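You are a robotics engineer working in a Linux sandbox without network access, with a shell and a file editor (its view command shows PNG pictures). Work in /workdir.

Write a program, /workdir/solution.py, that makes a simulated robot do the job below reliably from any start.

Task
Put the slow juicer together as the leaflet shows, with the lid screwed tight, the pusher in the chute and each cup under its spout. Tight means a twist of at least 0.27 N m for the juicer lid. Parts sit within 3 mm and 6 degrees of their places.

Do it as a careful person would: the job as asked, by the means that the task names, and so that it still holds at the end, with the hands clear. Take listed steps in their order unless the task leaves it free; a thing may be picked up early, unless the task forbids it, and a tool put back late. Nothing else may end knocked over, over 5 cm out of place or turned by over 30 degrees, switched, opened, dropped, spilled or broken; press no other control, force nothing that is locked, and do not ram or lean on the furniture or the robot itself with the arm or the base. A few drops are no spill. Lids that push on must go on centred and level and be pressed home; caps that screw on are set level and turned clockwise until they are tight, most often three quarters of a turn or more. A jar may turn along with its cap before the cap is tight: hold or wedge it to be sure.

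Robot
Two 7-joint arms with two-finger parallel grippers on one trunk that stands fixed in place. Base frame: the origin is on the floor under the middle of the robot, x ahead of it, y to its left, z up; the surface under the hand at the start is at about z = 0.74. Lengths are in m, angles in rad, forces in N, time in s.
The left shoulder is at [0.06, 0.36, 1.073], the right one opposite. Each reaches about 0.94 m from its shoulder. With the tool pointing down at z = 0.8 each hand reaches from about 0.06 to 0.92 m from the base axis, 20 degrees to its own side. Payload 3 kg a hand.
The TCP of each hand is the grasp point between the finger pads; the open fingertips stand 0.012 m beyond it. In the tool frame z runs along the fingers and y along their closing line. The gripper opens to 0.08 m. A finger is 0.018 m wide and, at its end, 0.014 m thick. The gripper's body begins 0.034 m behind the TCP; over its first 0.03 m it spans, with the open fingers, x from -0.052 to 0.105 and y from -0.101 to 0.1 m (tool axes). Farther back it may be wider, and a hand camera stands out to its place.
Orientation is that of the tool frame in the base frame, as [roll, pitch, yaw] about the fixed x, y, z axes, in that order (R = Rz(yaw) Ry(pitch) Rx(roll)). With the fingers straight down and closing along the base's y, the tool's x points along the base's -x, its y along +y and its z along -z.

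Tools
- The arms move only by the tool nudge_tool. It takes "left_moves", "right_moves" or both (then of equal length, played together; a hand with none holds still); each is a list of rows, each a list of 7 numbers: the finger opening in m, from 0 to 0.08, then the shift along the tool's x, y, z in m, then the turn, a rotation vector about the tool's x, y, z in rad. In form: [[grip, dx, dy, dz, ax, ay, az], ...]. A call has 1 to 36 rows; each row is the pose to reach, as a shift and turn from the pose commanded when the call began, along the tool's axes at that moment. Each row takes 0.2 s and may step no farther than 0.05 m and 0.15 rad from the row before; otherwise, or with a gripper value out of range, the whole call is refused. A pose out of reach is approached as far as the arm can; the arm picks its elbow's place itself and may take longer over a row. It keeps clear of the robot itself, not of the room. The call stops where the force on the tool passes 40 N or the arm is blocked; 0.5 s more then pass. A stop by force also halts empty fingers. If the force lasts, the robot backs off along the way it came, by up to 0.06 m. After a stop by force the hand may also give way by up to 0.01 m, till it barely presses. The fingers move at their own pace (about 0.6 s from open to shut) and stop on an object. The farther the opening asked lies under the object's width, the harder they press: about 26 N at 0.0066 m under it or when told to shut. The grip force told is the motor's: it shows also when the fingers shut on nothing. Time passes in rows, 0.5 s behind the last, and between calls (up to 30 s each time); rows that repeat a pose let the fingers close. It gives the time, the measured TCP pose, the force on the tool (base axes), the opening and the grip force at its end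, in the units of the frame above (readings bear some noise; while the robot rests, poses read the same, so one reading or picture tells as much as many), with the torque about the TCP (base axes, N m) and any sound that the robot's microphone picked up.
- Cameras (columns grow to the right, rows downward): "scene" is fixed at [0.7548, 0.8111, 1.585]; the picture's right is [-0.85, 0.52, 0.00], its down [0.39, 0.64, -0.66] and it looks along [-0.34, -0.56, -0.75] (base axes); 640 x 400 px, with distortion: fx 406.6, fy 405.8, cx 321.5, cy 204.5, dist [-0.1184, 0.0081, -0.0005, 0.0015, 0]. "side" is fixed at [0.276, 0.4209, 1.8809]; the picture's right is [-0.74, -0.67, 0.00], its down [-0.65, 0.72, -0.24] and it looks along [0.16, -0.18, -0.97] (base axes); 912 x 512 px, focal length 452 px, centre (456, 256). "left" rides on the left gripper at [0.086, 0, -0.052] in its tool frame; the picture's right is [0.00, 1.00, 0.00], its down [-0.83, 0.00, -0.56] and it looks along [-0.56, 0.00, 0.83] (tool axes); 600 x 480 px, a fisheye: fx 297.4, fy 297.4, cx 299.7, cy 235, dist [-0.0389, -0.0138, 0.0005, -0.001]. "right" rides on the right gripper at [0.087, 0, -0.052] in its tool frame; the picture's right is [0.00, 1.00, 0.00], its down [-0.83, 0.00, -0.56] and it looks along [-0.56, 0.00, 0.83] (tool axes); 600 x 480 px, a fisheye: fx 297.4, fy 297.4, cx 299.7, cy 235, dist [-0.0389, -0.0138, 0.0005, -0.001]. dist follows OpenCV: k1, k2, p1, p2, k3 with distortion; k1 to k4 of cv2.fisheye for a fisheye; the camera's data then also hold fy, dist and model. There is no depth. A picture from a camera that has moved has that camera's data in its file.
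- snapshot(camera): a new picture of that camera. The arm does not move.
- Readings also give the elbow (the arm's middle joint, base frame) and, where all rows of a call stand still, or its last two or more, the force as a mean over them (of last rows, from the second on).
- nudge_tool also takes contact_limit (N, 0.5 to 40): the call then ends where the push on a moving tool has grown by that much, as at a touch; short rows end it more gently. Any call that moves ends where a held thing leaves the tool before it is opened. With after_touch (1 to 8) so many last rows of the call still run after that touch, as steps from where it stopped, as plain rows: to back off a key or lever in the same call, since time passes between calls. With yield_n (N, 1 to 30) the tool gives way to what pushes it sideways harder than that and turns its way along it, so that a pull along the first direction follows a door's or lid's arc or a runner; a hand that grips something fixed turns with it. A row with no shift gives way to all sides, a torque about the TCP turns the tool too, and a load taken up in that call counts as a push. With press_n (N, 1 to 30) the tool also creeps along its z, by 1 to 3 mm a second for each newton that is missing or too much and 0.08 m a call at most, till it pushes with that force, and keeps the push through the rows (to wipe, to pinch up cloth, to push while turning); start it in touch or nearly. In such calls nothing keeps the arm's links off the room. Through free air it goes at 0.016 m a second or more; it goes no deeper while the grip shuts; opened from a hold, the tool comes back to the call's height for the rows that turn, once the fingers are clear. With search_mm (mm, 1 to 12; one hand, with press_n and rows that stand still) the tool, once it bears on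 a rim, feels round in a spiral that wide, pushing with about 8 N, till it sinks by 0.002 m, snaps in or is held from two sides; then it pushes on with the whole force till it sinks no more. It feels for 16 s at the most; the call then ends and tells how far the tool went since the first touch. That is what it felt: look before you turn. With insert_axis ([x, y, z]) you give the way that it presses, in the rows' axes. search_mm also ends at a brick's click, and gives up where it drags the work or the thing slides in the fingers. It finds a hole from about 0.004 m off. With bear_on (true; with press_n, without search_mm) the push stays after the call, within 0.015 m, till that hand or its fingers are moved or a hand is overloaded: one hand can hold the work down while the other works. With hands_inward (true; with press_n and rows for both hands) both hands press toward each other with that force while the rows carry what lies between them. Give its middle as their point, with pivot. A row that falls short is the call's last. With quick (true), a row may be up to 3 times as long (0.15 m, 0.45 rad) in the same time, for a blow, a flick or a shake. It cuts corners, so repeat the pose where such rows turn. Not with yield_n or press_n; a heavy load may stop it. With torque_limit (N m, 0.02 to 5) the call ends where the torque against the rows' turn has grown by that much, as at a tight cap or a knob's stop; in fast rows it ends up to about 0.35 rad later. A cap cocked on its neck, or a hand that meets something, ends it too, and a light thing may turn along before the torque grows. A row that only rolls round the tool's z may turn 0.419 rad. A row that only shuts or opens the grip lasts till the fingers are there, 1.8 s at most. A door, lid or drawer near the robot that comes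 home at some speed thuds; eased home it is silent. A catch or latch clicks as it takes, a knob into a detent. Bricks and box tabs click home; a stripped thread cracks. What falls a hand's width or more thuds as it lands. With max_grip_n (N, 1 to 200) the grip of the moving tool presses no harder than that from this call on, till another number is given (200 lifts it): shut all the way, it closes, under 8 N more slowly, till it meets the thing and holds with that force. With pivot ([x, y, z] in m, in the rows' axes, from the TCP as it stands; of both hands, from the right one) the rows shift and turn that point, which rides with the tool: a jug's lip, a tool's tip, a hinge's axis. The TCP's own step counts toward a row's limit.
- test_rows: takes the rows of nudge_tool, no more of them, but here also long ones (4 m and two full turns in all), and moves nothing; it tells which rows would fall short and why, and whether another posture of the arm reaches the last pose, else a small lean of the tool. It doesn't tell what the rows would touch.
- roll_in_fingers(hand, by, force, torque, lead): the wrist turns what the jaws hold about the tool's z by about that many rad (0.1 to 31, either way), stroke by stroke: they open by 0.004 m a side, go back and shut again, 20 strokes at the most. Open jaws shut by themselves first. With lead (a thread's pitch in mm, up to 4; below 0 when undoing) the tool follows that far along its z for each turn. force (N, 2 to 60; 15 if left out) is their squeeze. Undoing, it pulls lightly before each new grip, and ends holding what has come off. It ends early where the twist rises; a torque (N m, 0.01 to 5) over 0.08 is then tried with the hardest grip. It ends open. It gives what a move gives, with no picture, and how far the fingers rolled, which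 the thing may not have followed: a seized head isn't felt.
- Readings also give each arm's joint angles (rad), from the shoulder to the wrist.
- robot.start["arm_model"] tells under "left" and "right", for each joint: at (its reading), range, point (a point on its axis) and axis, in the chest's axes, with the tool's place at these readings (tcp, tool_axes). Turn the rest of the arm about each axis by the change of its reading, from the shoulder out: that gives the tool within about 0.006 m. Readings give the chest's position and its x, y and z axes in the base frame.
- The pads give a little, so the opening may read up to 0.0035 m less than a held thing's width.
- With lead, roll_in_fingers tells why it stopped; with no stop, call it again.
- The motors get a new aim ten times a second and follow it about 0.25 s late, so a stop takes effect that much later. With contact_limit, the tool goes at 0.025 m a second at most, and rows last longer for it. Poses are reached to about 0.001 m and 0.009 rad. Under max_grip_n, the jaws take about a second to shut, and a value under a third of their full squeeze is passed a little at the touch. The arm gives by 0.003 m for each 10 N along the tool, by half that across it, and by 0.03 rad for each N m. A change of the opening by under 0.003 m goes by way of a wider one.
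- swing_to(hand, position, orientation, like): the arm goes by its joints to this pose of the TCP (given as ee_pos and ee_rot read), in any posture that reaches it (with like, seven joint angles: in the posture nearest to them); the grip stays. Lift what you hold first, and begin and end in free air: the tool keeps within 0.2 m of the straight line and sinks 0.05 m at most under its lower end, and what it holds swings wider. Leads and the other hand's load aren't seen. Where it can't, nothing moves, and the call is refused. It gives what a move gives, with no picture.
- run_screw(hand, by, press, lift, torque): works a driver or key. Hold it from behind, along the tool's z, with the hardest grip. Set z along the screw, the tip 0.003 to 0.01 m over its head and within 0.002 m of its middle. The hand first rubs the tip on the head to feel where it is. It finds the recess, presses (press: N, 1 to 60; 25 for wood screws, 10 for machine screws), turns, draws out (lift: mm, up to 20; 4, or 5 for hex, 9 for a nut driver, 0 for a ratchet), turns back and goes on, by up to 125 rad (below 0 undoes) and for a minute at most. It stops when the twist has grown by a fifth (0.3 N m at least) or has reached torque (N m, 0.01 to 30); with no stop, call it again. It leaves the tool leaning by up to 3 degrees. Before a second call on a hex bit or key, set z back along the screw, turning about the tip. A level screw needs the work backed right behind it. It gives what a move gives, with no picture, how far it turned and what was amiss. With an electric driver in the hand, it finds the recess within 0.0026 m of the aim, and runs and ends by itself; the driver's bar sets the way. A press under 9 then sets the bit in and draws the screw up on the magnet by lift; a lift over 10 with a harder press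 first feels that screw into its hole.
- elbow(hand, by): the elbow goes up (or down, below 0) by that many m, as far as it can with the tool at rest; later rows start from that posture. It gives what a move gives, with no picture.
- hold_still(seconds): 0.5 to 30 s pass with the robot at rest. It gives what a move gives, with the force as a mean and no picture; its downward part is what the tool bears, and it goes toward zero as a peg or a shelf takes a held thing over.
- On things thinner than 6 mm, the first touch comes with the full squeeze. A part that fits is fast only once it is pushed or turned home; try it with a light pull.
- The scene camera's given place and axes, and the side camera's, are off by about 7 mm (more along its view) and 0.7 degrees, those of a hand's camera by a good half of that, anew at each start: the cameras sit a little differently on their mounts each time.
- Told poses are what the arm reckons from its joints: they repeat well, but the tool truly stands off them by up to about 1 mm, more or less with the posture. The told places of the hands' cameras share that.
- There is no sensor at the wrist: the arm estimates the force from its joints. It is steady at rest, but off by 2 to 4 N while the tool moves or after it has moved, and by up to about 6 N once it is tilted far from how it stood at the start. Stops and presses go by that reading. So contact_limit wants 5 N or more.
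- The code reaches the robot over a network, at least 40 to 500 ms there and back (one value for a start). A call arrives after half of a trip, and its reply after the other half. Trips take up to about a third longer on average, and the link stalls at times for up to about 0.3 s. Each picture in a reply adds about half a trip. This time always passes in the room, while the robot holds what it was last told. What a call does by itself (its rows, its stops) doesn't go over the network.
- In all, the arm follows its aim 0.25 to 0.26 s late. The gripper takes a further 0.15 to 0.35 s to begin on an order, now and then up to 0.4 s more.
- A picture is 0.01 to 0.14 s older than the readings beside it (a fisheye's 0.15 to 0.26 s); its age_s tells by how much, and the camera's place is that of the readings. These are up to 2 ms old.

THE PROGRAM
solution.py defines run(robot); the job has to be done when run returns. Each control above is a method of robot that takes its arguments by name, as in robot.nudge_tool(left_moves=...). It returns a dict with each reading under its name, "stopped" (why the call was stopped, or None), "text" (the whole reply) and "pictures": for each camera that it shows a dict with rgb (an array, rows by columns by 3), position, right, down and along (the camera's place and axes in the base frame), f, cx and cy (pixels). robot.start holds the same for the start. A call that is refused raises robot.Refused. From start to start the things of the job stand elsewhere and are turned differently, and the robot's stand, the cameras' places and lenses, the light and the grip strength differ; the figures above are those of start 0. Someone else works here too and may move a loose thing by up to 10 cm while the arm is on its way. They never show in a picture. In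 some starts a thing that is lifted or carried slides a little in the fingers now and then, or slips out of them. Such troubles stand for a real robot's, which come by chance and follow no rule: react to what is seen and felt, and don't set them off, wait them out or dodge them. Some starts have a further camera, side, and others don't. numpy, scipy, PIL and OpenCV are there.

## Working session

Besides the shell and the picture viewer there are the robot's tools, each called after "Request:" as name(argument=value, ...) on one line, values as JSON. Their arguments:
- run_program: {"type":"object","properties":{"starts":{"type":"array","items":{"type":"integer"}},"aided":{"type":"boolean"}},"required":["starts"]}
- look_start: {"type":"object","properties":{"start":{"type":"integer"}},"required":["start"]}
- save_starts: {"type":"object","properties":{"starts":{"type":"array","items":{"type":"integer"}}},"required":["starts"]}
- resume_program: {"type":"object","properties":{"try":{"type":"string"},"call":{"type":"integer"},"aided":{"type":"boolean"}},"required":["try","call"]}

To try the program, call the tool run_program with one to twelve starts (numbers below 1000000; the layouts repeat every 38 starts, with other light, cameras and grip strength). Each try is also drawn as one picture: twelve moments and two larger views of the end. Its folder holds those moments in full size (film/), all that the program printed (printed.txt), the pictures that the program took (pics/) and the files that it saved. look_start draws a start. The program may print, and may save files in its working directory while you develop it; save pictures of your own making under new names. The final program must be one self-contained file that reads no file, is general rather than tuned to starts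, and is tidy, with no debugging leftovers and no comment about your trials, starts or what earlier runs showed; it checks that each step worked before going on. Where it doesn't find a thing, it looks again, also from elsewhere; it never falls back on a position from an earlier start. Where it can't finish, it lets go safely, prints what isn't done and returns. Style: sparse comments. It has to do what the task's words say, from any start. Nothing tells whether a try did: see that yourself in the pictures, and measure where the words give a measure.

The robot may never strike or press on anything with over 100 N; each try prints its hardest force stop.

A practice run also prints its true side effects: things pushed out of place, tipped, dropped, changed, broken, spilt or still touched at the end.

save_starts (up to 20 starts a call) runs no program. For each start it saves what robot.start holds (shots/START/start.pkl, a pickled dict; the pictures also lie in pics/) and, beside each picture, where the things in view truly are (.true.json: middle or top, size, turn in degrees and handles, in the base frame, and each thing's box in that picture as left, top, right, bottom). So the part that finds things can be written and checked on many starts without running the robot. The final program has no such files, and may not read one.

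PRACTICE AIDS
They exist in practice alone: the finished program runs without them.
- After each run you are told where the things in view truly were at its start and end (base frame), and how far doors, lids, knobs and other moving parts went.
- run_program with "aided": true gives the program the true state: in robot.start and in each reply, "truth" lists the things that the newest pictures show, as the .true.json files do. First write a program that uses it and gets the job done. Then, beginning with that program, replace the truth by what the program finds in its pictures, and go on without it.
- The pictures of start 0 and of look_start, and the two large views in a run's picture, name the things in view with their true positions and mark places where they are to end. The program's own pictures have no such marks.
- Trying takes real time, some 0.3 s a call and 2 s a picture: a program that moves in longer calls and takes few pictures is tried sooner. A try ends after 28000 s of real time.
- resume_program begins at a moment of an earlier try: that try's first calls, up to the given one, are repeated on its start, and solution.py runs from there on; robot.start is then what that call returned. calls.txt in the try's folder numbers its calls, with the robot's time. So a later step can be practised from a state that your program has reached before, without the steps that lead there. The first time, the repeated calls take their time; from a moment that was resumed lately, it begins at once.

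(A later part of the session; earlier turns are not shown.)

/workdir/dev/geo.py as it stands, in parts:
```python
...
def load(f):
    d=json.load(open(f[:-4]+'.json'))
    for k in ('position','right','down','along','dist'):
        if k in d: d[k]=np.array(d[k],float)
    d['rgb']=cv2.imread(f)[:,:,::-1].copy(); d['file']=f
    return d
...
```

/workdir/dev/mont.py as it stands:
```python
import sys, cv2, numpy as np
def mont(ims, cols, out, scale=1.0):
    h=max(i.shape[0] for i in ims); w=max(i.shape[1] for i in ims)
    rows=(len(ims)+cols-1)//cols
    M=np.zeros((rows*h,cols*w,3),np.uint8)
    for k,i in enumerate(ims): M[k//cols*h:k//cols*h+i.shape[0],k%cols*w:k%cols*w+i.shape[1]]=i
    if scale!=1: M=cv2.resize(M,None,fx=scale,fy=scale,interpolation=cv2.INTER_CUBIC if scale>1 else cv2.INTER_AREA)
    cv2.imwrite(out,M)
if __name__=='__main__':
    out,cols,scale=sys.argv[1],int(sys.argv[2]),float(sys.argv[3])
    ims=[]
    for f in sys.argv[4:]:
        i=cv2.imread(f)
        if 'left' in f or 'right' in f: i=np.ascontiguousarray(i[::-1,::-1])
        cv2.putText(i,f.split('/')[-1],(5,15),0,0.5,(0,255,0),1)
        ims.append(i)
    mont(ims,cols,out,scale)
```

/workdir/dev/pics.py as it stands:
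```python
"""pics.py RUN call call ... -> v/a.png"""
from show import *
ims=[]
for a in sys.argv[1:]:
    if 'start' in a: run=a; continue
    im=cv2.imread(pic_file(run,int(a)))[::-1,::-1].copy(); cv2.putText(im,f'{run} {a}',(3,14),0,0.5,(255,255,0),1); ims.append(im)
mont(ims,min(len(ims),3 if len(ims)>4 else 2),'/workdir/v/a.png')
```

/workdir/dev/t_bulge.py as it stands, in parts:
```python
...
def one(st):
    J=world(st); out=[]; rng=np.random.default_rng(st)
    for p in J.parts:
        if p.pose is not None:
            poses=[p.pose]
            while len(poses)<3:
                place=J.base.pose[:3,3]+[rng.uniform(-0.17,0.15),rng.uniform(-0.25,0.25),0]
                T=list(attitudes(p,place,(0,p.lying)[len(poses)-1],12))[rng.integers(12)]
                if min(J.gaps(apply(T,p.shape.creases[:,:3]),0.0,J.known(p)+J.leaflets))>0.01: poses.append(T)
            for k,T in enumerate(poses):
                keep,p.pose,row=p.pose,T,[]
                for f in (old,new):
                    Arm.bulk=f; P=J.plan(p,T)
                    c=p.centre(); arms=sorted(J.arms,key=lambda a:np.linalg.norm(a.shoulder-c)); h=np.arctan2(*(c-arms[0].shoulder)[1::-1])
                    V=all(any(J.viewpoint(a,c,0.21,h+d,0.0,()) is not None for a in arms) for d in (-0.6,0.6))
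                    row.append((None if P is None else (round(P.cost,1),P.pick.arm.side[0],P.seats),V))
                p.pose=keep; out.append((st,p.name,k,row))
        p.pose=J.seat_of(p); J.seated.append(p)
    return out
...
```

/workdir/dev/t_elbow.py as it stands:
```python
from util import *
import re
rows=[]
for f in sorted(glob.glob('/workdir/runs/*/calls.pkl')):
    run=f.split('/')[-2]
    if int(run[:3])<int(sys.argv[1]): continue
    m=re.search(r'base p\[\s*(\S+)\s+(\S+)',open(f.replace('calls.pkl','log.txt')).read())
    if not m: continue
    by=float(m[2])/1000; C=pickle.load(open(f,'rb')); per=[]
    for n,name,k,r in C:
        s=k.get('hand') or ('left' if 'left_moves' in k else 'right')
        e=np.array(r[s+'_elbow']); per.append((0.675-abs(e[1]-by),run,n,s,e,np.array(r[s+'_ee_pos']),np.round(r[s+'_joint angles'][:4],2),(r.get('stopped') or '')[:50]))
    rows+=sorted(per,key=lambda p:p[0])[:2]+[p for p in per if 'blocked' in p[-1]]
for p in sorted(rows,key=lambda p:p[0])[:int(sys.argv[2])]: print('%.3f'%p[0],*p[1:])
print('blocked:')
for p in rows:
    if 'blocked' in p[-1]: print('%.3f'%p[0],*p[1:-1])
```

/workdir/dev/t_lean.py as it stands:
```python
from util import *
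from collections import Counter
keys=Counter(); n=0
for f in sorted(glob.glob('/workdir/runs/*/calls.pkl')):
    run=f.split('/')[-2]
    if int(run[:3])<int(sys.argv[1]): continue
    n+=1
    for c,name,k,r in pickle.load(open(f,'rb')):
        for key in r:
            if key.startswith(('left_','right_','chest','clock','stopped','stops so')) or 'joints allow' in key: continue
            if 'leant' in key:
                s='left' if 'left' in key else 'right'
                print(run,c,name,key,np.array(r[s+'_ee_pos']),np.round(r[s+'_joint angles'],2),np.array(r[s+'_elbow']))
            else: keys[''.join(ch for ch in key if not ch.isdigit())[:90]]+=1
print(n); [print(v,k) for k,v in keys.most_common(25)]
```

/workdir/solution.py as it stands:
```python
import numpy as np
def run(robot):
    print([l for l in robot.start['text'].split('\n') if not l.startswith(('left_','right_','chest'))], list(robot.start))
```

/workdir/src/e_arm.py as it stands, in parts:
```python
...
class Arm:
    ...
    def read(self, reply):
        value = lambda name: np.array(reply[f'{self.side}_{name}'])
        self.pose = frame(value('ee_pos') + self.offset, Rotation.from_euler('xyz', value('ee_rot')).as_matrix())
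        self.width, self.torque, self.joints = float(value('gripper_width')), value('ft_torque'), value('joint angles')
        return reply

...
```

```bash
cd /workdir/dev && pkill -f t_bulge; sleep 1; python3 - <<'EOF'
s=open('t_bulge.py').read()
s=s.replace("while len(poses)<3:","for _ in range(60):\n                if len(poses)==3: break")
s=s.replace("out.append((st,p.name,k,row))","out.append((st,p.name,k,row)); print(out[-1],'%.0f'%time.process_time(),file=sys.stderr,flush=True)")
open('t_bulge.py','w').write(s)
EOF
export OMP_NUM_THREADS=1 OPENBLAS_NUM_THREADS=1; (timeout 500 python3 t_bulge.py 6 > /tmp/bulge.out 2> /tmp/bulge.err); cat /tmp/bulge.out; wc -l /tmp/bulge.err; tail -3 /tmp/bulge.err
```

```text
0 54 none old/new [0, 0] no view [0, 0]
1 54 none old/new [4, 4] no view [0, 0]
2 54 none old/new [6, 6] no view [0, 0]
(4, 'pusher', 2, [((np.float64(3.9), 'l', False), True), ((np.float64(4.9), 'l', False), True)])
(5, 'juice cup', 2, [((np.float64(6.2), 'l', False), True), ((np.float64(6.9), 'l', False), True)])
(5, 'lid', 2, [((np.float64(6.2), 'l', False), True), ((np.float64(7.1), 'l', False), True)])
162 /tmp/bulge.err
(4, 'pusher', 0, [((np.float64(2.0), 'l', True), True), ((np.float64(2.0), 'l', True), True)]) 282
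(4, 'pusher', 1, [((np.float64(0.1), 'r', True), True), ((np.float64(0.1), 'r', True), True)]) 283
(4, 'pusher', 2, [((np.float64(3.9), 'l', False), True), ((np.float64(4.9), 'l', False), True)]) 306
```

```bash
cd /workdir && python3 dev/build.py
```

```text
1855 lines
```

Request:
run_program(starts=[69], aided=true)

```text
start 69: the program ran to its end; ended at 863 s after 448 calls; force stops 0; side effects: none; picture: runs/041_start69/film.png
truly, at the start (base frame, m): juice cup middle [0.47, -0.207, 0.79], turned 147.0 degrees; pulp cup middle [0.487, -0.306, 0.79], turned -155.0 degrees; juicer bowl middle [0.586, 0.498, 0.777], turned -88.0 degrees; shaft seal middle [0.306, -0.105, 0.75], turned -70.0 degrees; wiper cage middle [0.386, 0.576, 0.78], turned 9.0 degrees; sieve basket middle [0.316, 0.263, 0.778], turned -82.0 degrees; auger middle [0.339, -0.284, 0.793], turned -117.0 degrees; pusher middle [0.586, 0.017, 0.774], turned 138.0 degrees; juicer lid middle [0.632, -0.219, 0.802], turned -177.0 degrees; bearing block middle [0.745, 0.377, 1.419], turned -90.0 degrees; bearing block middle [0.787, 0.377, 1.419], turned -90.0 degrees; bearing block middle [0.829, 0.377, 1.419], turned -90.0 degrees; crank middle [0.801, 0.307, 1.458], turned -90.0 degrees; mash pan middle [0.805, 0.473, 1.433], turned -90.0 degrees; hopper board middle [0.875, 0.395, 1.447], turned -90.0 degrees; juicer lid board middle [0.467, -0.192, 0.745], turned -91.0 degrees
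truly, at the end (base frame, m): juice cup middle [0.465, 0.192, 0.787], turned -37.0 degrees; pulp cup middle [0.464, 0.008, 0.787], turned -100.0 degrees; juicer bowl middle [0.465, 0.1, 0.871], turned -91.0 degrees; shaft seal middle [0.465, 0.1, 0.854], turned -60.0 degrees; wiper cage middle [0.466, 0.1, 0.88], turned -91.0 degrees; sieve basket middle [0.466, 0.099, 0.887], turned -92.0 degrees; auger middle [0.465, 0.1, 0.901], turned -90.0 degrees; pusher middle [0.466, 0.101, 0.985], turned 59.0 degrees; juicer lid middle [0.465, 0.1, 0.94], turned 87.0 degrees
cage: the cage slipped out of the fingers
```

```bash
cd /workdir/dev && python3 t_elbow.py 41 6; python3 t_lean.py 41; python3 - <<'EOF'
from util import *
import re
for n,name,k,r in pickle.load(open('/workdir/runs/041_start69/calls.pkl','rb')):
    s=k.get('hand') or ('left' if 'left_moves' in k else 'right')
    if r[s+'_ee_pos'][2]>1.27: print(n,s,np.round(r[s+'_joint angles'][:3],2),np.array(r[s+'_elbow']))
EOF
grep -n "plan\|END" ../runs/041_start69/log.txt | cut -c1-150 | tail -4
```

```text
0.150 041_start69 401 right [-0.001 -0.423  1.388] [ 0.478 -0.379  1.181] [ 0.44 -0.49 -0.39  2.24] 
0.154 041_start69 444 right [-0.001 -0.419  1.388] [ 0.478 -0.379  1.18 ] [ 0.41 -0.48 -0.37  2.24] 
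blocked:
1
3 right [ 0.07 -0.86 -0.08] [-0.124 -0.379  1.342]
4 right [ 0.07 -0.86 -0.08] [-0.124 -0.379  1.342]
49 left [-0.6  -0.63 -0.06] [-0.041  0.297  1.377]
50 left [-0.59 -0.62 -0.06] [-0.04   0.298  1.378]
143 right [-0.06 -0.86 -0.  ] [-0.124 -0.349  1.342]
144 right [-0.06 -0.85 -0.  ] [-0.123 -0.349  1.343]
174 left [-0.52 -0.63 -0.11] [-0.049  0.308  1.376]
175 left [-0.52 -0.63 -0.1 ] [-0.047  0.308  1.377]
206 right [ 0.18 -0.87 -0.14] [-0.123 -0.405  1.339]
207 right [ 0.18 -0.86 -0.14] [-0.122 -0.405  1.34 ]
299 left [-0.53 -0.64 -0.1 ] [-0.049  0.306  1.376]
300 left [-0.53 -0.63 -0.1 ] [-0.049  0.306  1.376]
330 right [-0.06 -0.85 -0.  ] [-0.122 -0.349  1.344]
331 right [-0.06 -0.85 -0.01] [-0.123 -0.349  1.343]
361 left [-0.59 -0.63 -0.06] [-0.042  0.298  1.377]
362 left [-0.59 -0.62 -0.06] [-0.041  0.298  1.377]
404 right [-0.05 -0.85 -0.01] [-0.123 -0.352  1.344]
405 right [-0.04 -0.86 -0.02] [-0.124 -0.353  1.343]
421 left [-0.6  -0.63 -0.06] [-0.041  0.297  1.377]
422 left [-0.6  -0.62 -0.06] [-0.04   0.298  1.378]
447 right [-0.05 -0.86 -0.01] [-0.124 -0.351  1.342]
448 right [-0.05 -0.86 -0.01] [-0.124 -0.352  1.343]
120:326   613    plan ('3.8', 'left', 'p[ 340. -285.   90.] lean0 y-113', 'seat', 'p[466. 100. 199.] lean0 y-72')
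136:369   698    plan ('0.1', 'right', 'p[ 640. -220.  102.] lean10 y59', 'seat', 'p[466. 100. 246.] lean0 y-126')
158:412   792    plan ('1.5', 'right', 'p[587.  16.  64.] lean10 y133', 'seat', 'p[466. 100. 276.] lean10 y54')
170:448   863  END real 1251 cpu 76
```

```bash
cd /workdir && python3 dev/build.py final && awk 'length>125' solution.py | wc -l && python3 -c "import solution; print('ok')"; cp solution.py final_v3.py; md5sum solution.py
```

```text
1663 lines
0
ok
88b9fea3dc8c5d78da1a09ad2adfd481  solution.py
```

Request:
run_program(starts=[66,67,68,70,71,72,73,74,75,107,152,179])

```text
start 66: the program ran to its end; ended at 776 s after 419 calls; force stops 0; side effects: none; picture: runs/042_start66/film.png
truly, at the start (base frame, m): juice cup middle [0.438, -0.324, 0.79], turned -33.0 degrees; pulp cup middle [0.359, -0.1, 0.779], turned 2.0 degrees; juicer bowl middle [0.597, 0.358, 0.777], turned -176.0 degrees; shaft seal middle [0.355, -0.275, 0.745], turned 92.0 degrees; wiper cage middle [0.391, 0.139, 0.771], turned -65.0 degrees; sieve basket middle [0.691, 0.075, 0.778], turned 4.0 degrees; auger middle [0.732, -0.313, 0.782], turned -161.0 degrees; pusher middle [0.501, -0.431, 0.774], turned -48.0 degrees; juicer lid middle [0.666, -0.186, 0.804], turned 177.0 degrees; juicer lid board middle [0.54, -0.242, 0.745], turned -90.0 degrees; slow juicer base middle [0.565, 0.05, 0.808], turned -90.0 degrees; bearing block middle [0.845, 0.327, 1.419], turned -90.0 degrees; slow juicer leaflet middle [0.862, 0.046, 0.873], turned -89.0 degrees; bearing block middle [0.887, 0.327, 1.419], turned -90.0 degrees; crank middle [0.901, 0.256, 1.458], turned -90.0 degrees
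truly, at the end (base frame, m): juice cup middle [0.565, 0.142, 0.787], turned 93.0 degrees; pulp cup middle [0.565, -0.042, 0.787], turned 2.0 degrees; juicer bowl middle [0.565, 0.049, 0.871], turned -91.0 degrees; shaft seal middle [0.565, 0.05, 0.854], turned -156.0 degrees; wiper cage middle [0.565, 0.049, 0.88], turned -92.0 degrees; sieve basket middle [0.564, 0.05, 0.887], turned 81.0 degrees; auger middle [0.565, 0.05, 0.901], turned 152.0 degrees; pusher middle [0.565, 0.049, 0.985], turned -1.0 degrees; juicer lid middle [0.565, 0.049, 0.94], turned 82.0 degrees

start 67: the program ran to its end; ended at 759 s after 433 calls; force stops 0; side effects: none; picture: runs/042_start67/film.png
truly, at the start (base frame, m): juice cup middle [0.411, -0.142, 0.779], turned -89.0 degrees; pulp cup middle [0.377, -0.346, 0.79], turned 143.0 degrees; juicer bowl middle [0.589, 0.143, 0.777], turned -143.0 degrees; shaft seal middle [0.515, -0.585, 0.745], turned -47.0 degrees; wiper cage middle [0.409, 0.326, 0.78], turned -45.0 degrees; sieve basket middle [0.413, -0.022, 0.778], turned 102.0 degrees; auger middle [0.684, -0.485, 0.782], turned 45.0 degrees; pusher middle [0.447, -0.265, 0.785], turned -171.0 degrees; juicer lid middle [0.607, -0.312, 0.804], turned 7.0 degrees; juicer basket board middle [0.513, 0.189, 0.745], turned -94.0 degrees; juicer lid board middle [0.513, -0.382, 0.745], turned -92.0 degrees; slow juicer base middle [0.565, -0.1, 0.808], turned -90.0 degrees; slow juicer leaflet middle [0.824, -0.07, 0.873], turned -94.0 degrees
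truly, at the end (base frame, m): juice cup middle [0.565, -0.008, 0.787], turned -55.0 degrees; pulp cup middle [0.566, -0.193, 0.787], turned 28.0 degrees; juicer bowl middle [0.565, -0.101, 0.871], turned -91.0 degrees; shaft seal middle [0.564, -0.101, 0.854], turned -98.0 degrees; wiper cage middle [0.565, -0.101, 0.88], turned -92.0 degrees; sieve basket middle [0.564, -0.102, 0.887], turned 69.0 degrees; auger middle [0.565, -0.1, 0.901], turned 87.0 degrees; pusher middle [0.565, -0.101, 0.985], turned -156.0 degrees; juicer lid middle [0.565, -0.101, 0.94], turned -101.0 degrees
lid: the lid slipped out of the fingers
lid: the lid slipped out of the fingers

start 68: the program ran to its end; ended at 676 s after 402 calls; force stops 0; side effects: none; picture: runs/042_start68/film.png
truly, at the start (base frame, m): juice cup middle [0.266, -0.246, 0.784], turned 54.0 degrees; pulp cup middle [0.413, -0.373, 0.79], turned 155.0 degrees; juicer bowl middle [0.555, 0.226, 0.777], turned -99.0 degrees; shaft seal middle [0.306, -0.413, 0.756], turned 175.0 degrees; wiper cage middle [0.463, 0.389, 0.782], turned 55.0 degrees; sieve basket middle [0.342, 0.177, 0.789], turned -119.0 degrees; auger middle [0.593, -0.57, 0.768], turned 14.0 degrees; pusher middle [0.421, -0.505, 0.774], turned -2.0 degrees; juicer lid middle [0.53, -0.305, 0.804], turned 78.0 degrees; juicer lid board middle [0.447, -0.352, 0.745], turned -88.0 degrees; juicer basket board middle [0.427, 0.266, 0.745], turned -85.0 degrees; slow juicer base middle [0.465, -0.05, 0.808], turned -90.0 degrees; slow juicer leaflet middle [0.775, -0.029, 0.873], turned -92.0 degrees; mash pan middle [0.805, 0.323, 1.433], turned -90.0 degrees; hopper board middle [0.875, 0.245, 1.447], turned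 -90.0 degrees
truly, at the end (base frame, m): juice cup middle [0.465, 0.042, 0.787], turned 120.0 degrees; pulp cup middle [0.465, -0.144, 0.787], turned -168.0 degrees; juicer bowl middle [0.465, -0.051, 0.871], turned -91.0 degrees; shaft seal middle [0.465, -0.05, 0.854], turned 25.0 degrees; wiper cage middle [0.465, -0.051, 0.88], turned -1.0 degrees; sieve basket middle [0.465, -0.05, 0.887], turned -138.0 degrees; auger middle [0.465, -0.05, 0.901], turned -151.0 degrees; pusher middle [0.465, -0.05, 0.985], turned 58.0 degrees; juicer lid middle [0.465, -0.051, 0.94], turned -6.0 degrees

start 70: the program ran to its end; ended at 766 s after 425 calls; force stops 0; side effects: none; picture: runs/042_start70/film.png
truly, at the start (base frame, m): juice cup middle [0.368, -0.31, 0.784], turned 91.0 degrees; pulp cup middle [0.496, -0.332, 0.79], turned -9.0 degrees; juicer bowl middle [0.597, 0.339, 0.777], turned 5.0 degrees; shaft seal middle [0.391, -0.018, 0.745], turned 99.0 degrees; wiper cage middle [0.384, 0.344, 0.78], turned 180.0 degrees; sieve basket middle [0.445, 0.169, 0.789], turned -3.0 degrees; auger middle [0.613, -0.34, 0.793], turned 46.0 degrees; pusher middle [0.426, -0.51, 0.774], turned 84.0 degrees; juicer lid middle [0.534, -0.516, 0.798], turned 171.0 degrees; juicer lid board middle [0.549, -0.332, 0.745], turned -92.0 degrees; slow juicer leaflet middle [0.873, -0.039, 0.873], turned -83.0 degrees; slow juicer base middle [0.565, -0.05, 0.808], turned -90.0 degrees; crusher frame middle [0.962, -0.05, 1.471], turned -90.0 degrees
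truly, at the end (base frame, m): juice cup middle [0.566, 0.042, 0.787], turned 149.0 degrees; pulp cup middle [0.565, -0.144, 0.787], turned 53.0 degrees; juicer bowl middle [0.565, -0.05, 0.871], turned -91.0 degrees; shaft seal middle [0.565, -0.049, 0.854], turned -27.0 degrees; wiper cage middle [0.566, -0.051, 0.88], turned 90.0 degrees; sieve basket middle [0.566, -0.05, 0.887], turned -19.0 degrees; auger middle [0.565, -0.05, 0.901], turned 88.0 degrees; pusher middle [0.566, -0.05, 0.985], turned 133.0 degrees; juicer lid middle [0.565, -0.05, 0.94], turned 97.0 degrees
seal: the seal has moved

start 71: the program ran to its end; ended at 735 s after 373 calls; force stops 0; side effects: none; picture: runs/042_start71/film.png
truly, at the start (base frame, m): juice cup middle [0.351, 0.007, 0.779], turned -116.0 degrees; pulp cup middle [0.633, -0.052, 0.779], turned -148.0 degrees; juicer bowl middle [0.646, 0.372, 0.775], turned -105.0 degrees; shaft seal middle [0.613, -0.383, 0.756], turned 173.0 degrees; wiper cage middle [0.368, 0.405, 0.782], turned -70.0 degrees; sieve basket middle [0.367, 0.245, 0.789], turned -169.0 degrees; auger middle [0.434, -0.497, 0.782], turned -55.0 degrees; pusher middle [0.306, -0.276, 0.774], turned -159.0 degrees; juicer lid middle [0.609, -0.263, 0.804], turned -58.0 degrees; bearing block middle [0.795, 0.277, 1.419], turned -90.0 degrees; bearing block middle [0.837, 0.277, 1.419], turned -90.0 degrees; crank middle [0.851, 0.207, 1.458], turned -90.0 degrees; mash pan middle [0.855, 0.373, 1.433], turned -90.0 degrees; hopper board middle [0.925, 0.295, 1.447], turned -90.0 degrees; slow juicer base middle [0.515, 0.0, 0.808], turned -90.0 degrees; slow juicer leaflet middle [0.83, -0.024, 0.873], turned -80.0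 degrees
truly, at the end (base frame, m): juice cup middle [0.515, 0.093, 0.787], turned 180.0 degrees; pulp cup middle [0.515, -0.092, 0.787], turned 179.0 degrees; juicer bowl middle [0.515, -0.001, 0.871], turned -91.0 degrees; wiper cage middle [0.516, 0.0, 0.88], turned -91.0 degrees; sieve basket middle [0.515, -0.001, 0.887], turned 173.0 degrees; auger middle [0.515, 0.0, 0.901], turned 93.0 degrees; pusher middle [0.515, -0.001, 0.985], turned -132.0 degrees; juicer lid middle [0.515, -0.001, 0.94], turned -145.0 degrees
auger: the auger has moved

start 72: the program ran to its end; ended at 1003 s after 525 calls; force stops 0; side effects: none; picture: runs/042_start72/film.png
truly, at the start (base frame, m): juice cup middle [0.35, -0.186, 0.79], turned 125.0 degrees; pulp cup middle [0.282, -0.451, 0.779], turned -16.0 degrees; juicer bowl middle [0.541, 0.402, 0.777], turned -19.0 degrees; shaft seal middle [0.465, -0.508, 0.745], turned -58.0 degrees; wiper cage middle [0.355, 0.433, 0.782], turned -115.0 degrees; sieve basket middle [0.31, 0.243, 0.789], turned 47.0 degrees; auger middle [0.646, -0.199, 0.768], turned -81.0 degrees; pusher middle [0.331, -0.355, 0.785], turned -102.0 degrees; juicer lid middle [0.303, 0.013, 0.793], turned -147.0 degrees; slow juicer base middle [0.465, 0.0, 0.808], turned -90.0 degrees; slow juicer leaflet middle [0.794, 0.025, 0.873], turned -83.0 degrees; juicer basket board middle [0.431, 0.309, 0.745], turned -92.0 degrees; bearing block middle [0.745, 0.277, 1.419], turned -90.0 degrees; juicer lid board middle [0.424, -0.292, 0.745], turned -90.0 degrees; bearing block middle [0.787, 0.277, 1.419], turned -90.0 degrees; mash pan middle [0.805, 0.373, 1.433], turned -90.0 degrees
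truly, at the end (base frame, m): juice cup middle [0.465, 0.092, 0.787], turned 128.0 degrees; pulp cup middle [0.465, -0.095, 0.787], turned -60.0 degrees; juicer bowl middle [0.465, 0.0, 0.871], turned -91.0 degrees; shaft seal middle [0.465, 0.0, 0.854], turned -45.0 degrees; wiper cage middle [0.466, 0.0, 0.88], turned 180.0 degrees; sieve basket middle [0.465, 0.0, 0.887], turned 71.0 degrees; auger middle [0.465, 0.0, 0.901], turned 95.0 degrees; pusher middle [0.465, 0.0, 0.985], turned -45.0 degrees; juicer lid middle [0.465, 0.0, 0.94], turned 24.0 degrees

start 73: the program ran to its end; ended at 661 s after 375 calls; force stops 0; side effects: none; picture: runs/042_start73/film.png
truly, at the start (base frame, m): juice cup middle [0.427, -0.355, 0.79], turned 177.0 degrees; pulp cup middle [0.651, -0.403, 0.784], turned 79.0 degrees; juicer bowl middle [0.637, 0.425, 0.777], turned 149.0 degrees; shaft seal middle [0.8, -0.374, 0.745], turned 23.0 degrees; wiper cage middle [0.403, 0.392, 0.782], turned 110.0 degrees; sieve basket middle [0.516, 0.263, 0.789], turned -152.0 degrees; auger middle [0.548, -0.428, 0.782], turned 15.0 degrees; pusher middle [0.336, -0.154, 0.774], turned -153.0 degrees; juicer lid middle [0.61, -0.203, 0.804], turned 84.0 degrees; slow juicer base middle [0.565, 0.05, 0.808], turned -90.0 degrees; juicer basket board middle [0.551, 0.357, 0.745], turned -87.0 degrees; juicer lid board middle [0.517, -0.24, 0.745], turned -92.0 degrees
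truly, at the end (base frame, m): juice cup middle [0.565, 0.143, 0.787], turned -64.0 degrees; pulp cup middle [0.566, -0.041, 0.787], turned 119.0 degrees; juicer bowl middle [0.565, 0.049, 0.871], turned -91.0 degrees; shaft seal middle [0.565, 0.05, 0.854], turned 74.0 degrees; wiper cage middle [0.565, 0.05, 0.88], turned 89.0 degrees; sieve basket middle [0.565, 0.049, 0.887], turned -179.0 degrees; auger middle [0.565, 0.05, 0.901], turned 30.0 degrees; pusher middle [0.565, 0.049, 0.985], turned -115.0 degrees; juicer lid middle [0.565, 0.049, 0.94], turned -14.0 degrees
lid: the lid has moved

start 74: the program ran to its end; ended at 718 s after 439 calls; force stops 0; side effects: none; picture: runs/042_start74/film.png
truly, at the start (base frame, m): juice cup middle [0.348, -0.287, 0.79], turned -106.0 degrees; pulp cup middle [0.41, -0.378, 0.79], turned 61.0 degrees; juicer bowl middle [0.582, 0.384, 0.777], turned -116.0 degrees; shaft seal middle [0.28, -0.171, 0.751], turned -47.0 degrees; wiper cage middle [0.352, 0.395, 0.782], turned 139.0 degrees; sieve basket middle [0.303, 0.171, 0.783], turned 71.0 degrees; auger middle [0.589, -0.089, 0.782], turned 5.0 degrees; pusher middle [0.298, -0.459, 0.774], turned 118.0 degrees; juicer lid middle [0.53, -0.351, 0.804], turned 72.0 degrees; juicer basket board middle [0.453, 0.328, 0.745], turned -90.0 degrees; juicer lid board middle [0.44, -0.292, 0.745], turned -90.0 degrees; slow juicer leaflet middle [0.79, 0.028, 0.873], turned -103.0 degrees; slow juicer base middle [0.465, 0.0, 0.808], turned -90.0 degrees; bearing block middle [0.745, 0.277, 1.419], turned -90.0 degrees; bearing block middle [0.787, 0.277, 1.419], turned -90.0 degrees
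truly, at the end (base frame, m): juice cup middle [0.465, 0.094, 0.787], turned -6.0 degrees; pulp cup middle [0.465, -0.092, 0.787], turned 1.0 degrees; juicer bowl middle [0.465, 0.0, 0.871], turned -91.0 degrees; shaft seal middle [0.465, -0.001, 0.854], turned -3.0 degrees; wiper cage middle [0.465, 0.0, 0.88], turned 89.0 degrees; sieve basket middle [0.466, -0.002, 0.887], turned 59.0 degrees; auger middle [0.465, 0.0, 0.901], turned -92.0 degrees; pusher middle [0.465, 0.0, 0.985], turned -163.0 degrees; juicer lid middle [0.465, 0.0, 0.94], turned -19.0 degrees
cage: the cage slipped out of the fingers

start 75: the program ran to its end; ended at 641 s after 368 calls; force stops 0; side effects: none; picture: runs/042_start75/film.png
truly, at the start (base frame, m): juice cup middle [0.394, -0.296, 0.779], turned -86.0 degrees; pulp cup middle [0.668, -0.469, 0.779], turned 21.0 degrees; juicer bowl middle [0.7, 0.336, 0.777], turned -99.0 degrees; shaft seal middle [0.524, -0.232, 0.756], turned 135.0 degrees; wiper cage middle [0.457, 0.319, 0.782], turned -79.0 degrees; sieve basket middle [0.427, 0.193, 0.789], turned -136.0 degrees; auger middle [0.62, -0.241, 0.793], turned -114.0 degrees; pusher middle [0.772, -0.344, 0.763], turned -114.0 degrees; juicer lid middle [0.417, -0.113, 0.799], turned 178.0 degrees; juicer lid board middle [0.574, -0.279, 0.745], turned -90.0 degrees; juicer basket board middle [0.55, 0.299, 0.745], turned -89.0 degrees; slow juicer base middle [0.615, 0.0, 0.808], turned -90.0 degrees
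truly, at the end (base frame, m): juice cup middle [0.615, 0.094, 0.787], turned -1.0 degrees; pulp cup middle [0.616, -0.092, 0.787], turned 80.0 degrees; juicer bowl middle [0.615, -0.001, 0.871], turned -91.0 degrees; shaft seal middle [0.615, 0.0, 0.854], turned -148.0 degrees; wiper cage middle [0.616, -0.001, 0.88], turned -91.0 degrees; sieve basket middle [0.615, -0.001, 0.887], turned -140.0 degrees; auger middle [0.615, 0.0, 0.901], turned -95.0 degrees; pusher middle [0.616, 0.0, 0.985], turned 164.0 degrees; juicer lid middle [0.615, -0.001, 0.94], turned 38.0 degrees
pulp cup: the pulp cup has moved

start 107: the program ran to its end; ended at 925 s after 494 calls; force stops 0; side effects: none; picture: runs/042_start107/film.png
truly, at the start (base frame, m): juice cup middle [0.47, -0.207, 0.79], turned 147.0 degrees; pulp cup middle [0.487, -0.306, 0.79], turned -155.0 degrees; juicer bowl middle [0.586, 0.498, 0.777], turned -88.0 degrees; shaft seal middle [0.306, -0.105, 0.75], turned -70.0 degrees; wiper cage middle [0.386, 0.576, 0.78], turned 9.0 degrees; sieve basket middle [0.316, 0.263, 0.778], turned -82.0 degrees; auger middle [0.339, -0.284, 0.793], turned -117.0 degrees; pusher middle [0.586, 0.016, 0.774], turned 138.0 degrees; juicer lid middle [0.632, -0.219, 0.802], turned -177.0 degrees; slow juicer base middle [0.465, 0.1, 0.808], turned -90.0 degrees; juicer lid board middle [0.467, -0.192, 0.745], turned -91.0 degrees; juicer basket board middle [0.476, 0.427, 0.745], turned -95.0 degrees; slow juicer leaflet middle [0.795, 0.135, 0.873], turned -82.0 degrees; bearing block middle [0.745, 0.377, 1.419], turned -90.0 degrees
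truly, at the end (base frame, m): juice cup middle [0.465, 0.191, 0.787], turned -49.0 degrees; pulp cup middle [0.466, 0.008, 0.787], turned -95.0 degrees; juicer bowl middle [0.465, 0.099, 0.871], turned -91.0 degrees; shaft seal middle [0.465, 0.099, 0.854], turned -81.0 degrees; wiper cage middle [0.465, 0.099, 0.88], turned -91.0 degrees; sieve basket middle [0.464, 0.099, 0.887], turned -96.0 degrees; auger middle [0.465, 0.1, 0.901], turned -88.0 degrees; pusher middle [0.466, 0.099, 0.985], turned 47.0 degrees; juicer lid middle [0.465, 0.099, 0.94], turned 92.0 degrees
seal: the seal has moved
cage: the cage slipped out of the fingers

start 152: the program ran to its end; ended at 601 s after 350 calls; force stops 0; side effects: none; picture: runs/042_start152/film.png
truly, at the start (base frame, m): juice cup middle [0.412, 0.205, 0.779], turned 163.0 degrees; pulp cup middle [0.461, -0.335, 0.784], turned 4.0 degrees; juicer bowl middle [0.587, 0.519, 0.777], turned -108.0 degrees; shaft seal middle [0.597, -0.292, 0.756], turned -62.0 degrees; wiper cage middle [0.397, 0.506, 0.782], turned -108.0 degrees; sieve basket middle [0.401, 0.344, 0.789], turned -49.0 degrees; auger middle [0.689, -0.273, 0.782], turned -69.0 degrees; pusher middle [0.365, -0.332, 0.774], turned -109.0 degrees; juicer lid middle [0.544, -0.14, 0.804], turned 81.0 degrees; slow juicer base middle [0.565, 0.1, 0.808], turned -90.0 degrees; juicer lid board middle [0.519, -0.182, 0.745], turned -93.0 degrees; juicer basket board middle [0.518, 0.414, 0.745], turned -97.0 degrees; slow juicer leaflet middle [0.83, 0.117, 0.873], turned -95.0 degrees; bearing block middle [0.845, 0.377, 1.419], turned -90.0 degrees
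truly, at the end (base frame, m): juice cup middle [0.566, 0.193, 0.787], turned 127.0 degrees; pulp cup middle [0.566, 0.008, 0.787], turned 96.0 degrees; juicer bowl middle [0.565, 0.1, 0.871], turned -91.0 degrees; shaft seal middle [0.565, 0.1, 0.854], turned 58.0 degrees; wiper cage middle [0.566, 0.099, 0.88], turned 179.0 degrees; sieve basket middle [0.566, 0.098, 0.887], turned -80.0 degrees; auger middle [0.565, 0.1, 0.901], turned -31.0 degrees; pusher middle [0.565, 0.1, 0.985], turned -36.0 degrees; juicer lid middle [0.565, 0.1, 0.94], turned -28.0 degrees

start 179: the program ran to its end; ended at 1175 s after 653 calls; force stops 0; side effects: none; picture: runs/042_start179/film.png
truly, at the start (base frame, m): juice cup middle [0.334, 0.116, 0.779], turned -7.0 degrees; pulp cup middle [0.273, -0.202, 0.779], turned -99.0 degrees; juicer bowl middle [0.558, 0.418, 0.777], turned -121.0 degrees; shaft seal middle [0.367, -0.451, 0.745], turned 111.0 degrees; wiper cage middle [0.306, 0.448, 0.782], turned 16.0 degrees; sieve basket middle [0.266, 0.187, 0.775], turned 168.0 degrees; auger middle [0.493, -0.503, 0.768], turned 52.0 degrees; pusher middle [0.237, -0.325, 0.758], turned 89.0 degrees; juicer lid middle [0.554, -0.214, 0.804], turned -79.0 degrees; slow juicer leaflet middle [0.767, 0.06, 0.873], turned -98.0 degrees; slow juicer base middle [0.465, 0.05, 0.808], turned -90.0 degrees; juicer basket board middle [0.418, 0.378, 0.745], turned -92.0 degrees; short shaft roller middle [0.839, -0.147, 1.436], turned -90.0 degrees; bearing block middle [0.745, 0.327, 1.419], turned -90.0 degrees; roller board middle [0.875, -0.245, 1.435], turned -90.0 degrees; juicer lid board middle [0.451, -0.277, 0.745], turned -91.0 degrees
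truly, at the end (base frame, m): juice cup middle [0.465, 0.142, 0.787], turned -76.0 degrees; pulp cup middle [0.464, -0.046, 0.787], turned 134.0 degrees; juicer bowl middle [0.465, 0.049, 0.871], turned -91.0 degrees; shaft seal middle [0.465, 0.049, 0.854], turned -94.0 degrees; wiper cage middle [0.465, 0.049, 0.88], turned -91.0 degrees; sieve basket middle [0.465, 0.048, 0.887], turned 25.0 degrees; auger middle [0.465, 0.05, 0.901], turned -154.0 degrees; pusher middle [0.465, 0.049, 0.985], turned -29.0 degrees; juicer lid middle [0.465, 0.049, 0.94], turned 179.0 degrees
juice cup: the juice cup has moved
cage: the cage slipped out of the fingers
cage: the cage slipped out of the fingers
```

```bash
cd /workdir/dev && grep -c snapshot ../runs/042_start179/calls.txt; grep snapshot ../runs/042_start179/calls.txt | awk '{printf "%s(%d) ",$1,$2}'; echo; grep snapshot ../runs/042_start71/calls.txt | awk '{printf "%s(%d) ",$1,$2}'
```

```text
126
10(14) 16(23) 21(29) 27(37) 33(44) 36(48) 39(51) 42(55) 52(74) 55(78) 58(81) 62(85) 65(89) 68(93) 71(96) 84(148) 88(155) 91(161) 97(168) 101(175) 104(180) 107(186) 110(191) 117(203) 119(205) 121(206) 123(208) 126(212) 140(235) 144(243) 148(252) 155(266) 157(268) 159(269) 161(270) 163(272) 166(276) 176(294) 179(299) 183(309) 190(322) 193(327) 195(328) 197(332) 200(336) 212(356) 215(360) 218(368) 226(383) 246(418) 249(422) 263(450) 271(464) 273(465) 275(468) 278(472) 288(490) 291(494) 294(501) 304(518) 307(523) 310(528) 313(532) 316(539) 325(554) 328(559) 331(564) 334(568) 339(577) 342(581) 345(586) 348(590) 351(598) 359(612) 361(614) 363(616) 365(621) 368(625) 372(630) 375(635) 378(644) 386(660) 396(679) 399(685) 402(691) 410(705) 412(707) 414(712) 417(716) 428(735) 431(740) 434(761) 443(781) 462(817) 465(821) 471(834) 479(849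) 488(865) 491(869) 494(874) 501(887) 503(889) 509(899) 512(904) 525(926) 528(930) 531(934) 538(950) 540(952) 542(955) 553(984) 559(994) 563(1002) 569(1021) 578(1038) 597(1073) 600(1078) 604(1088) 613(1106) 623(1125) 626(1129) 629(1134) 636(1148) 638(1150) 640(1155) 643(1158) 
9(14) 14(23) 17(27) 22(34) 26(40) 29(44) 32(49) 35(53) 45(75) 48(79) 51(83) 55(89) 58(93) 61(97) 64(102) 77(157) 80(162) 83(167) 90(180) 92(183) 94(185) 97(189) 108(212) 111(217) 115(224) 122(237) 124(240) 126(242) 129(247) 139(267) 142(272) 145(280) 153(297) 155(300) 157(304) 160(308) 170(328) 173(333) 176(339) 184(357) 186(360) 189(364) 191(366) 193(369) 196(374) 206(394) 209(399) 212(406) 219(422) 221(424) 223(429) 226(434) 229(439) 232(445) 235(452) 242(466) 244(468) 246(474) 249(479) 259(498) 262(503) 265(507) 270(516) 273(521) 276(528) 279(534) 282(541) 290(560) 292(563) 296(571) 299(576) 303(584) 306(589) 309(593) 318(614) 320(616) 322(619) 333(650) 339(661) 343(670) 351(692) 358(707) 360(710) 362(714) 365(719) 
```

View /workdir/runs/042_start179/film.png

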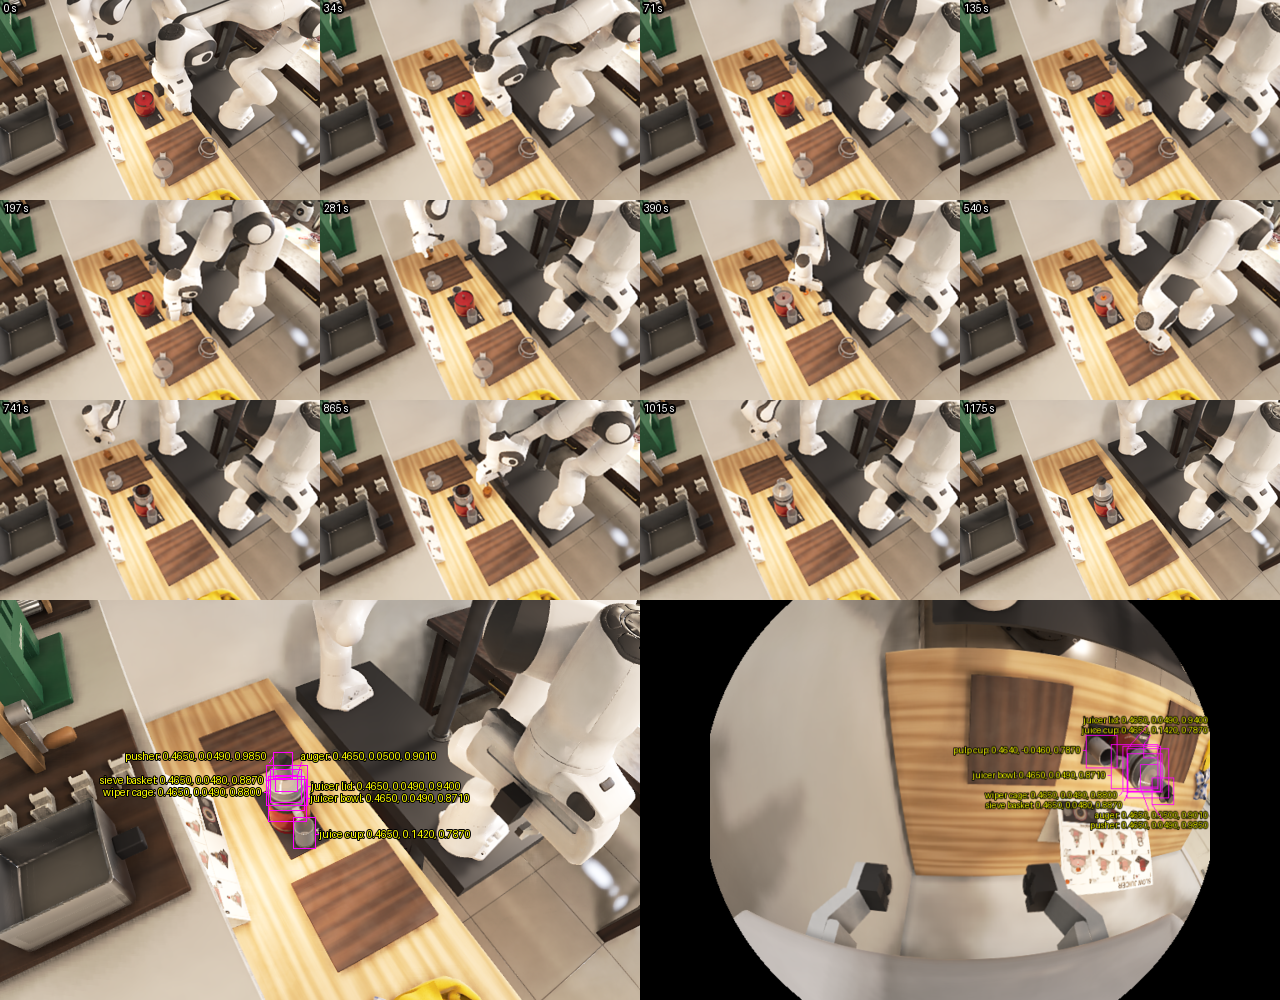

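```bash
cd /workdir/dev && python3 pics.py 042_start179 163 166 200 042_start71 186 196 219
```

```text
(no output)
```

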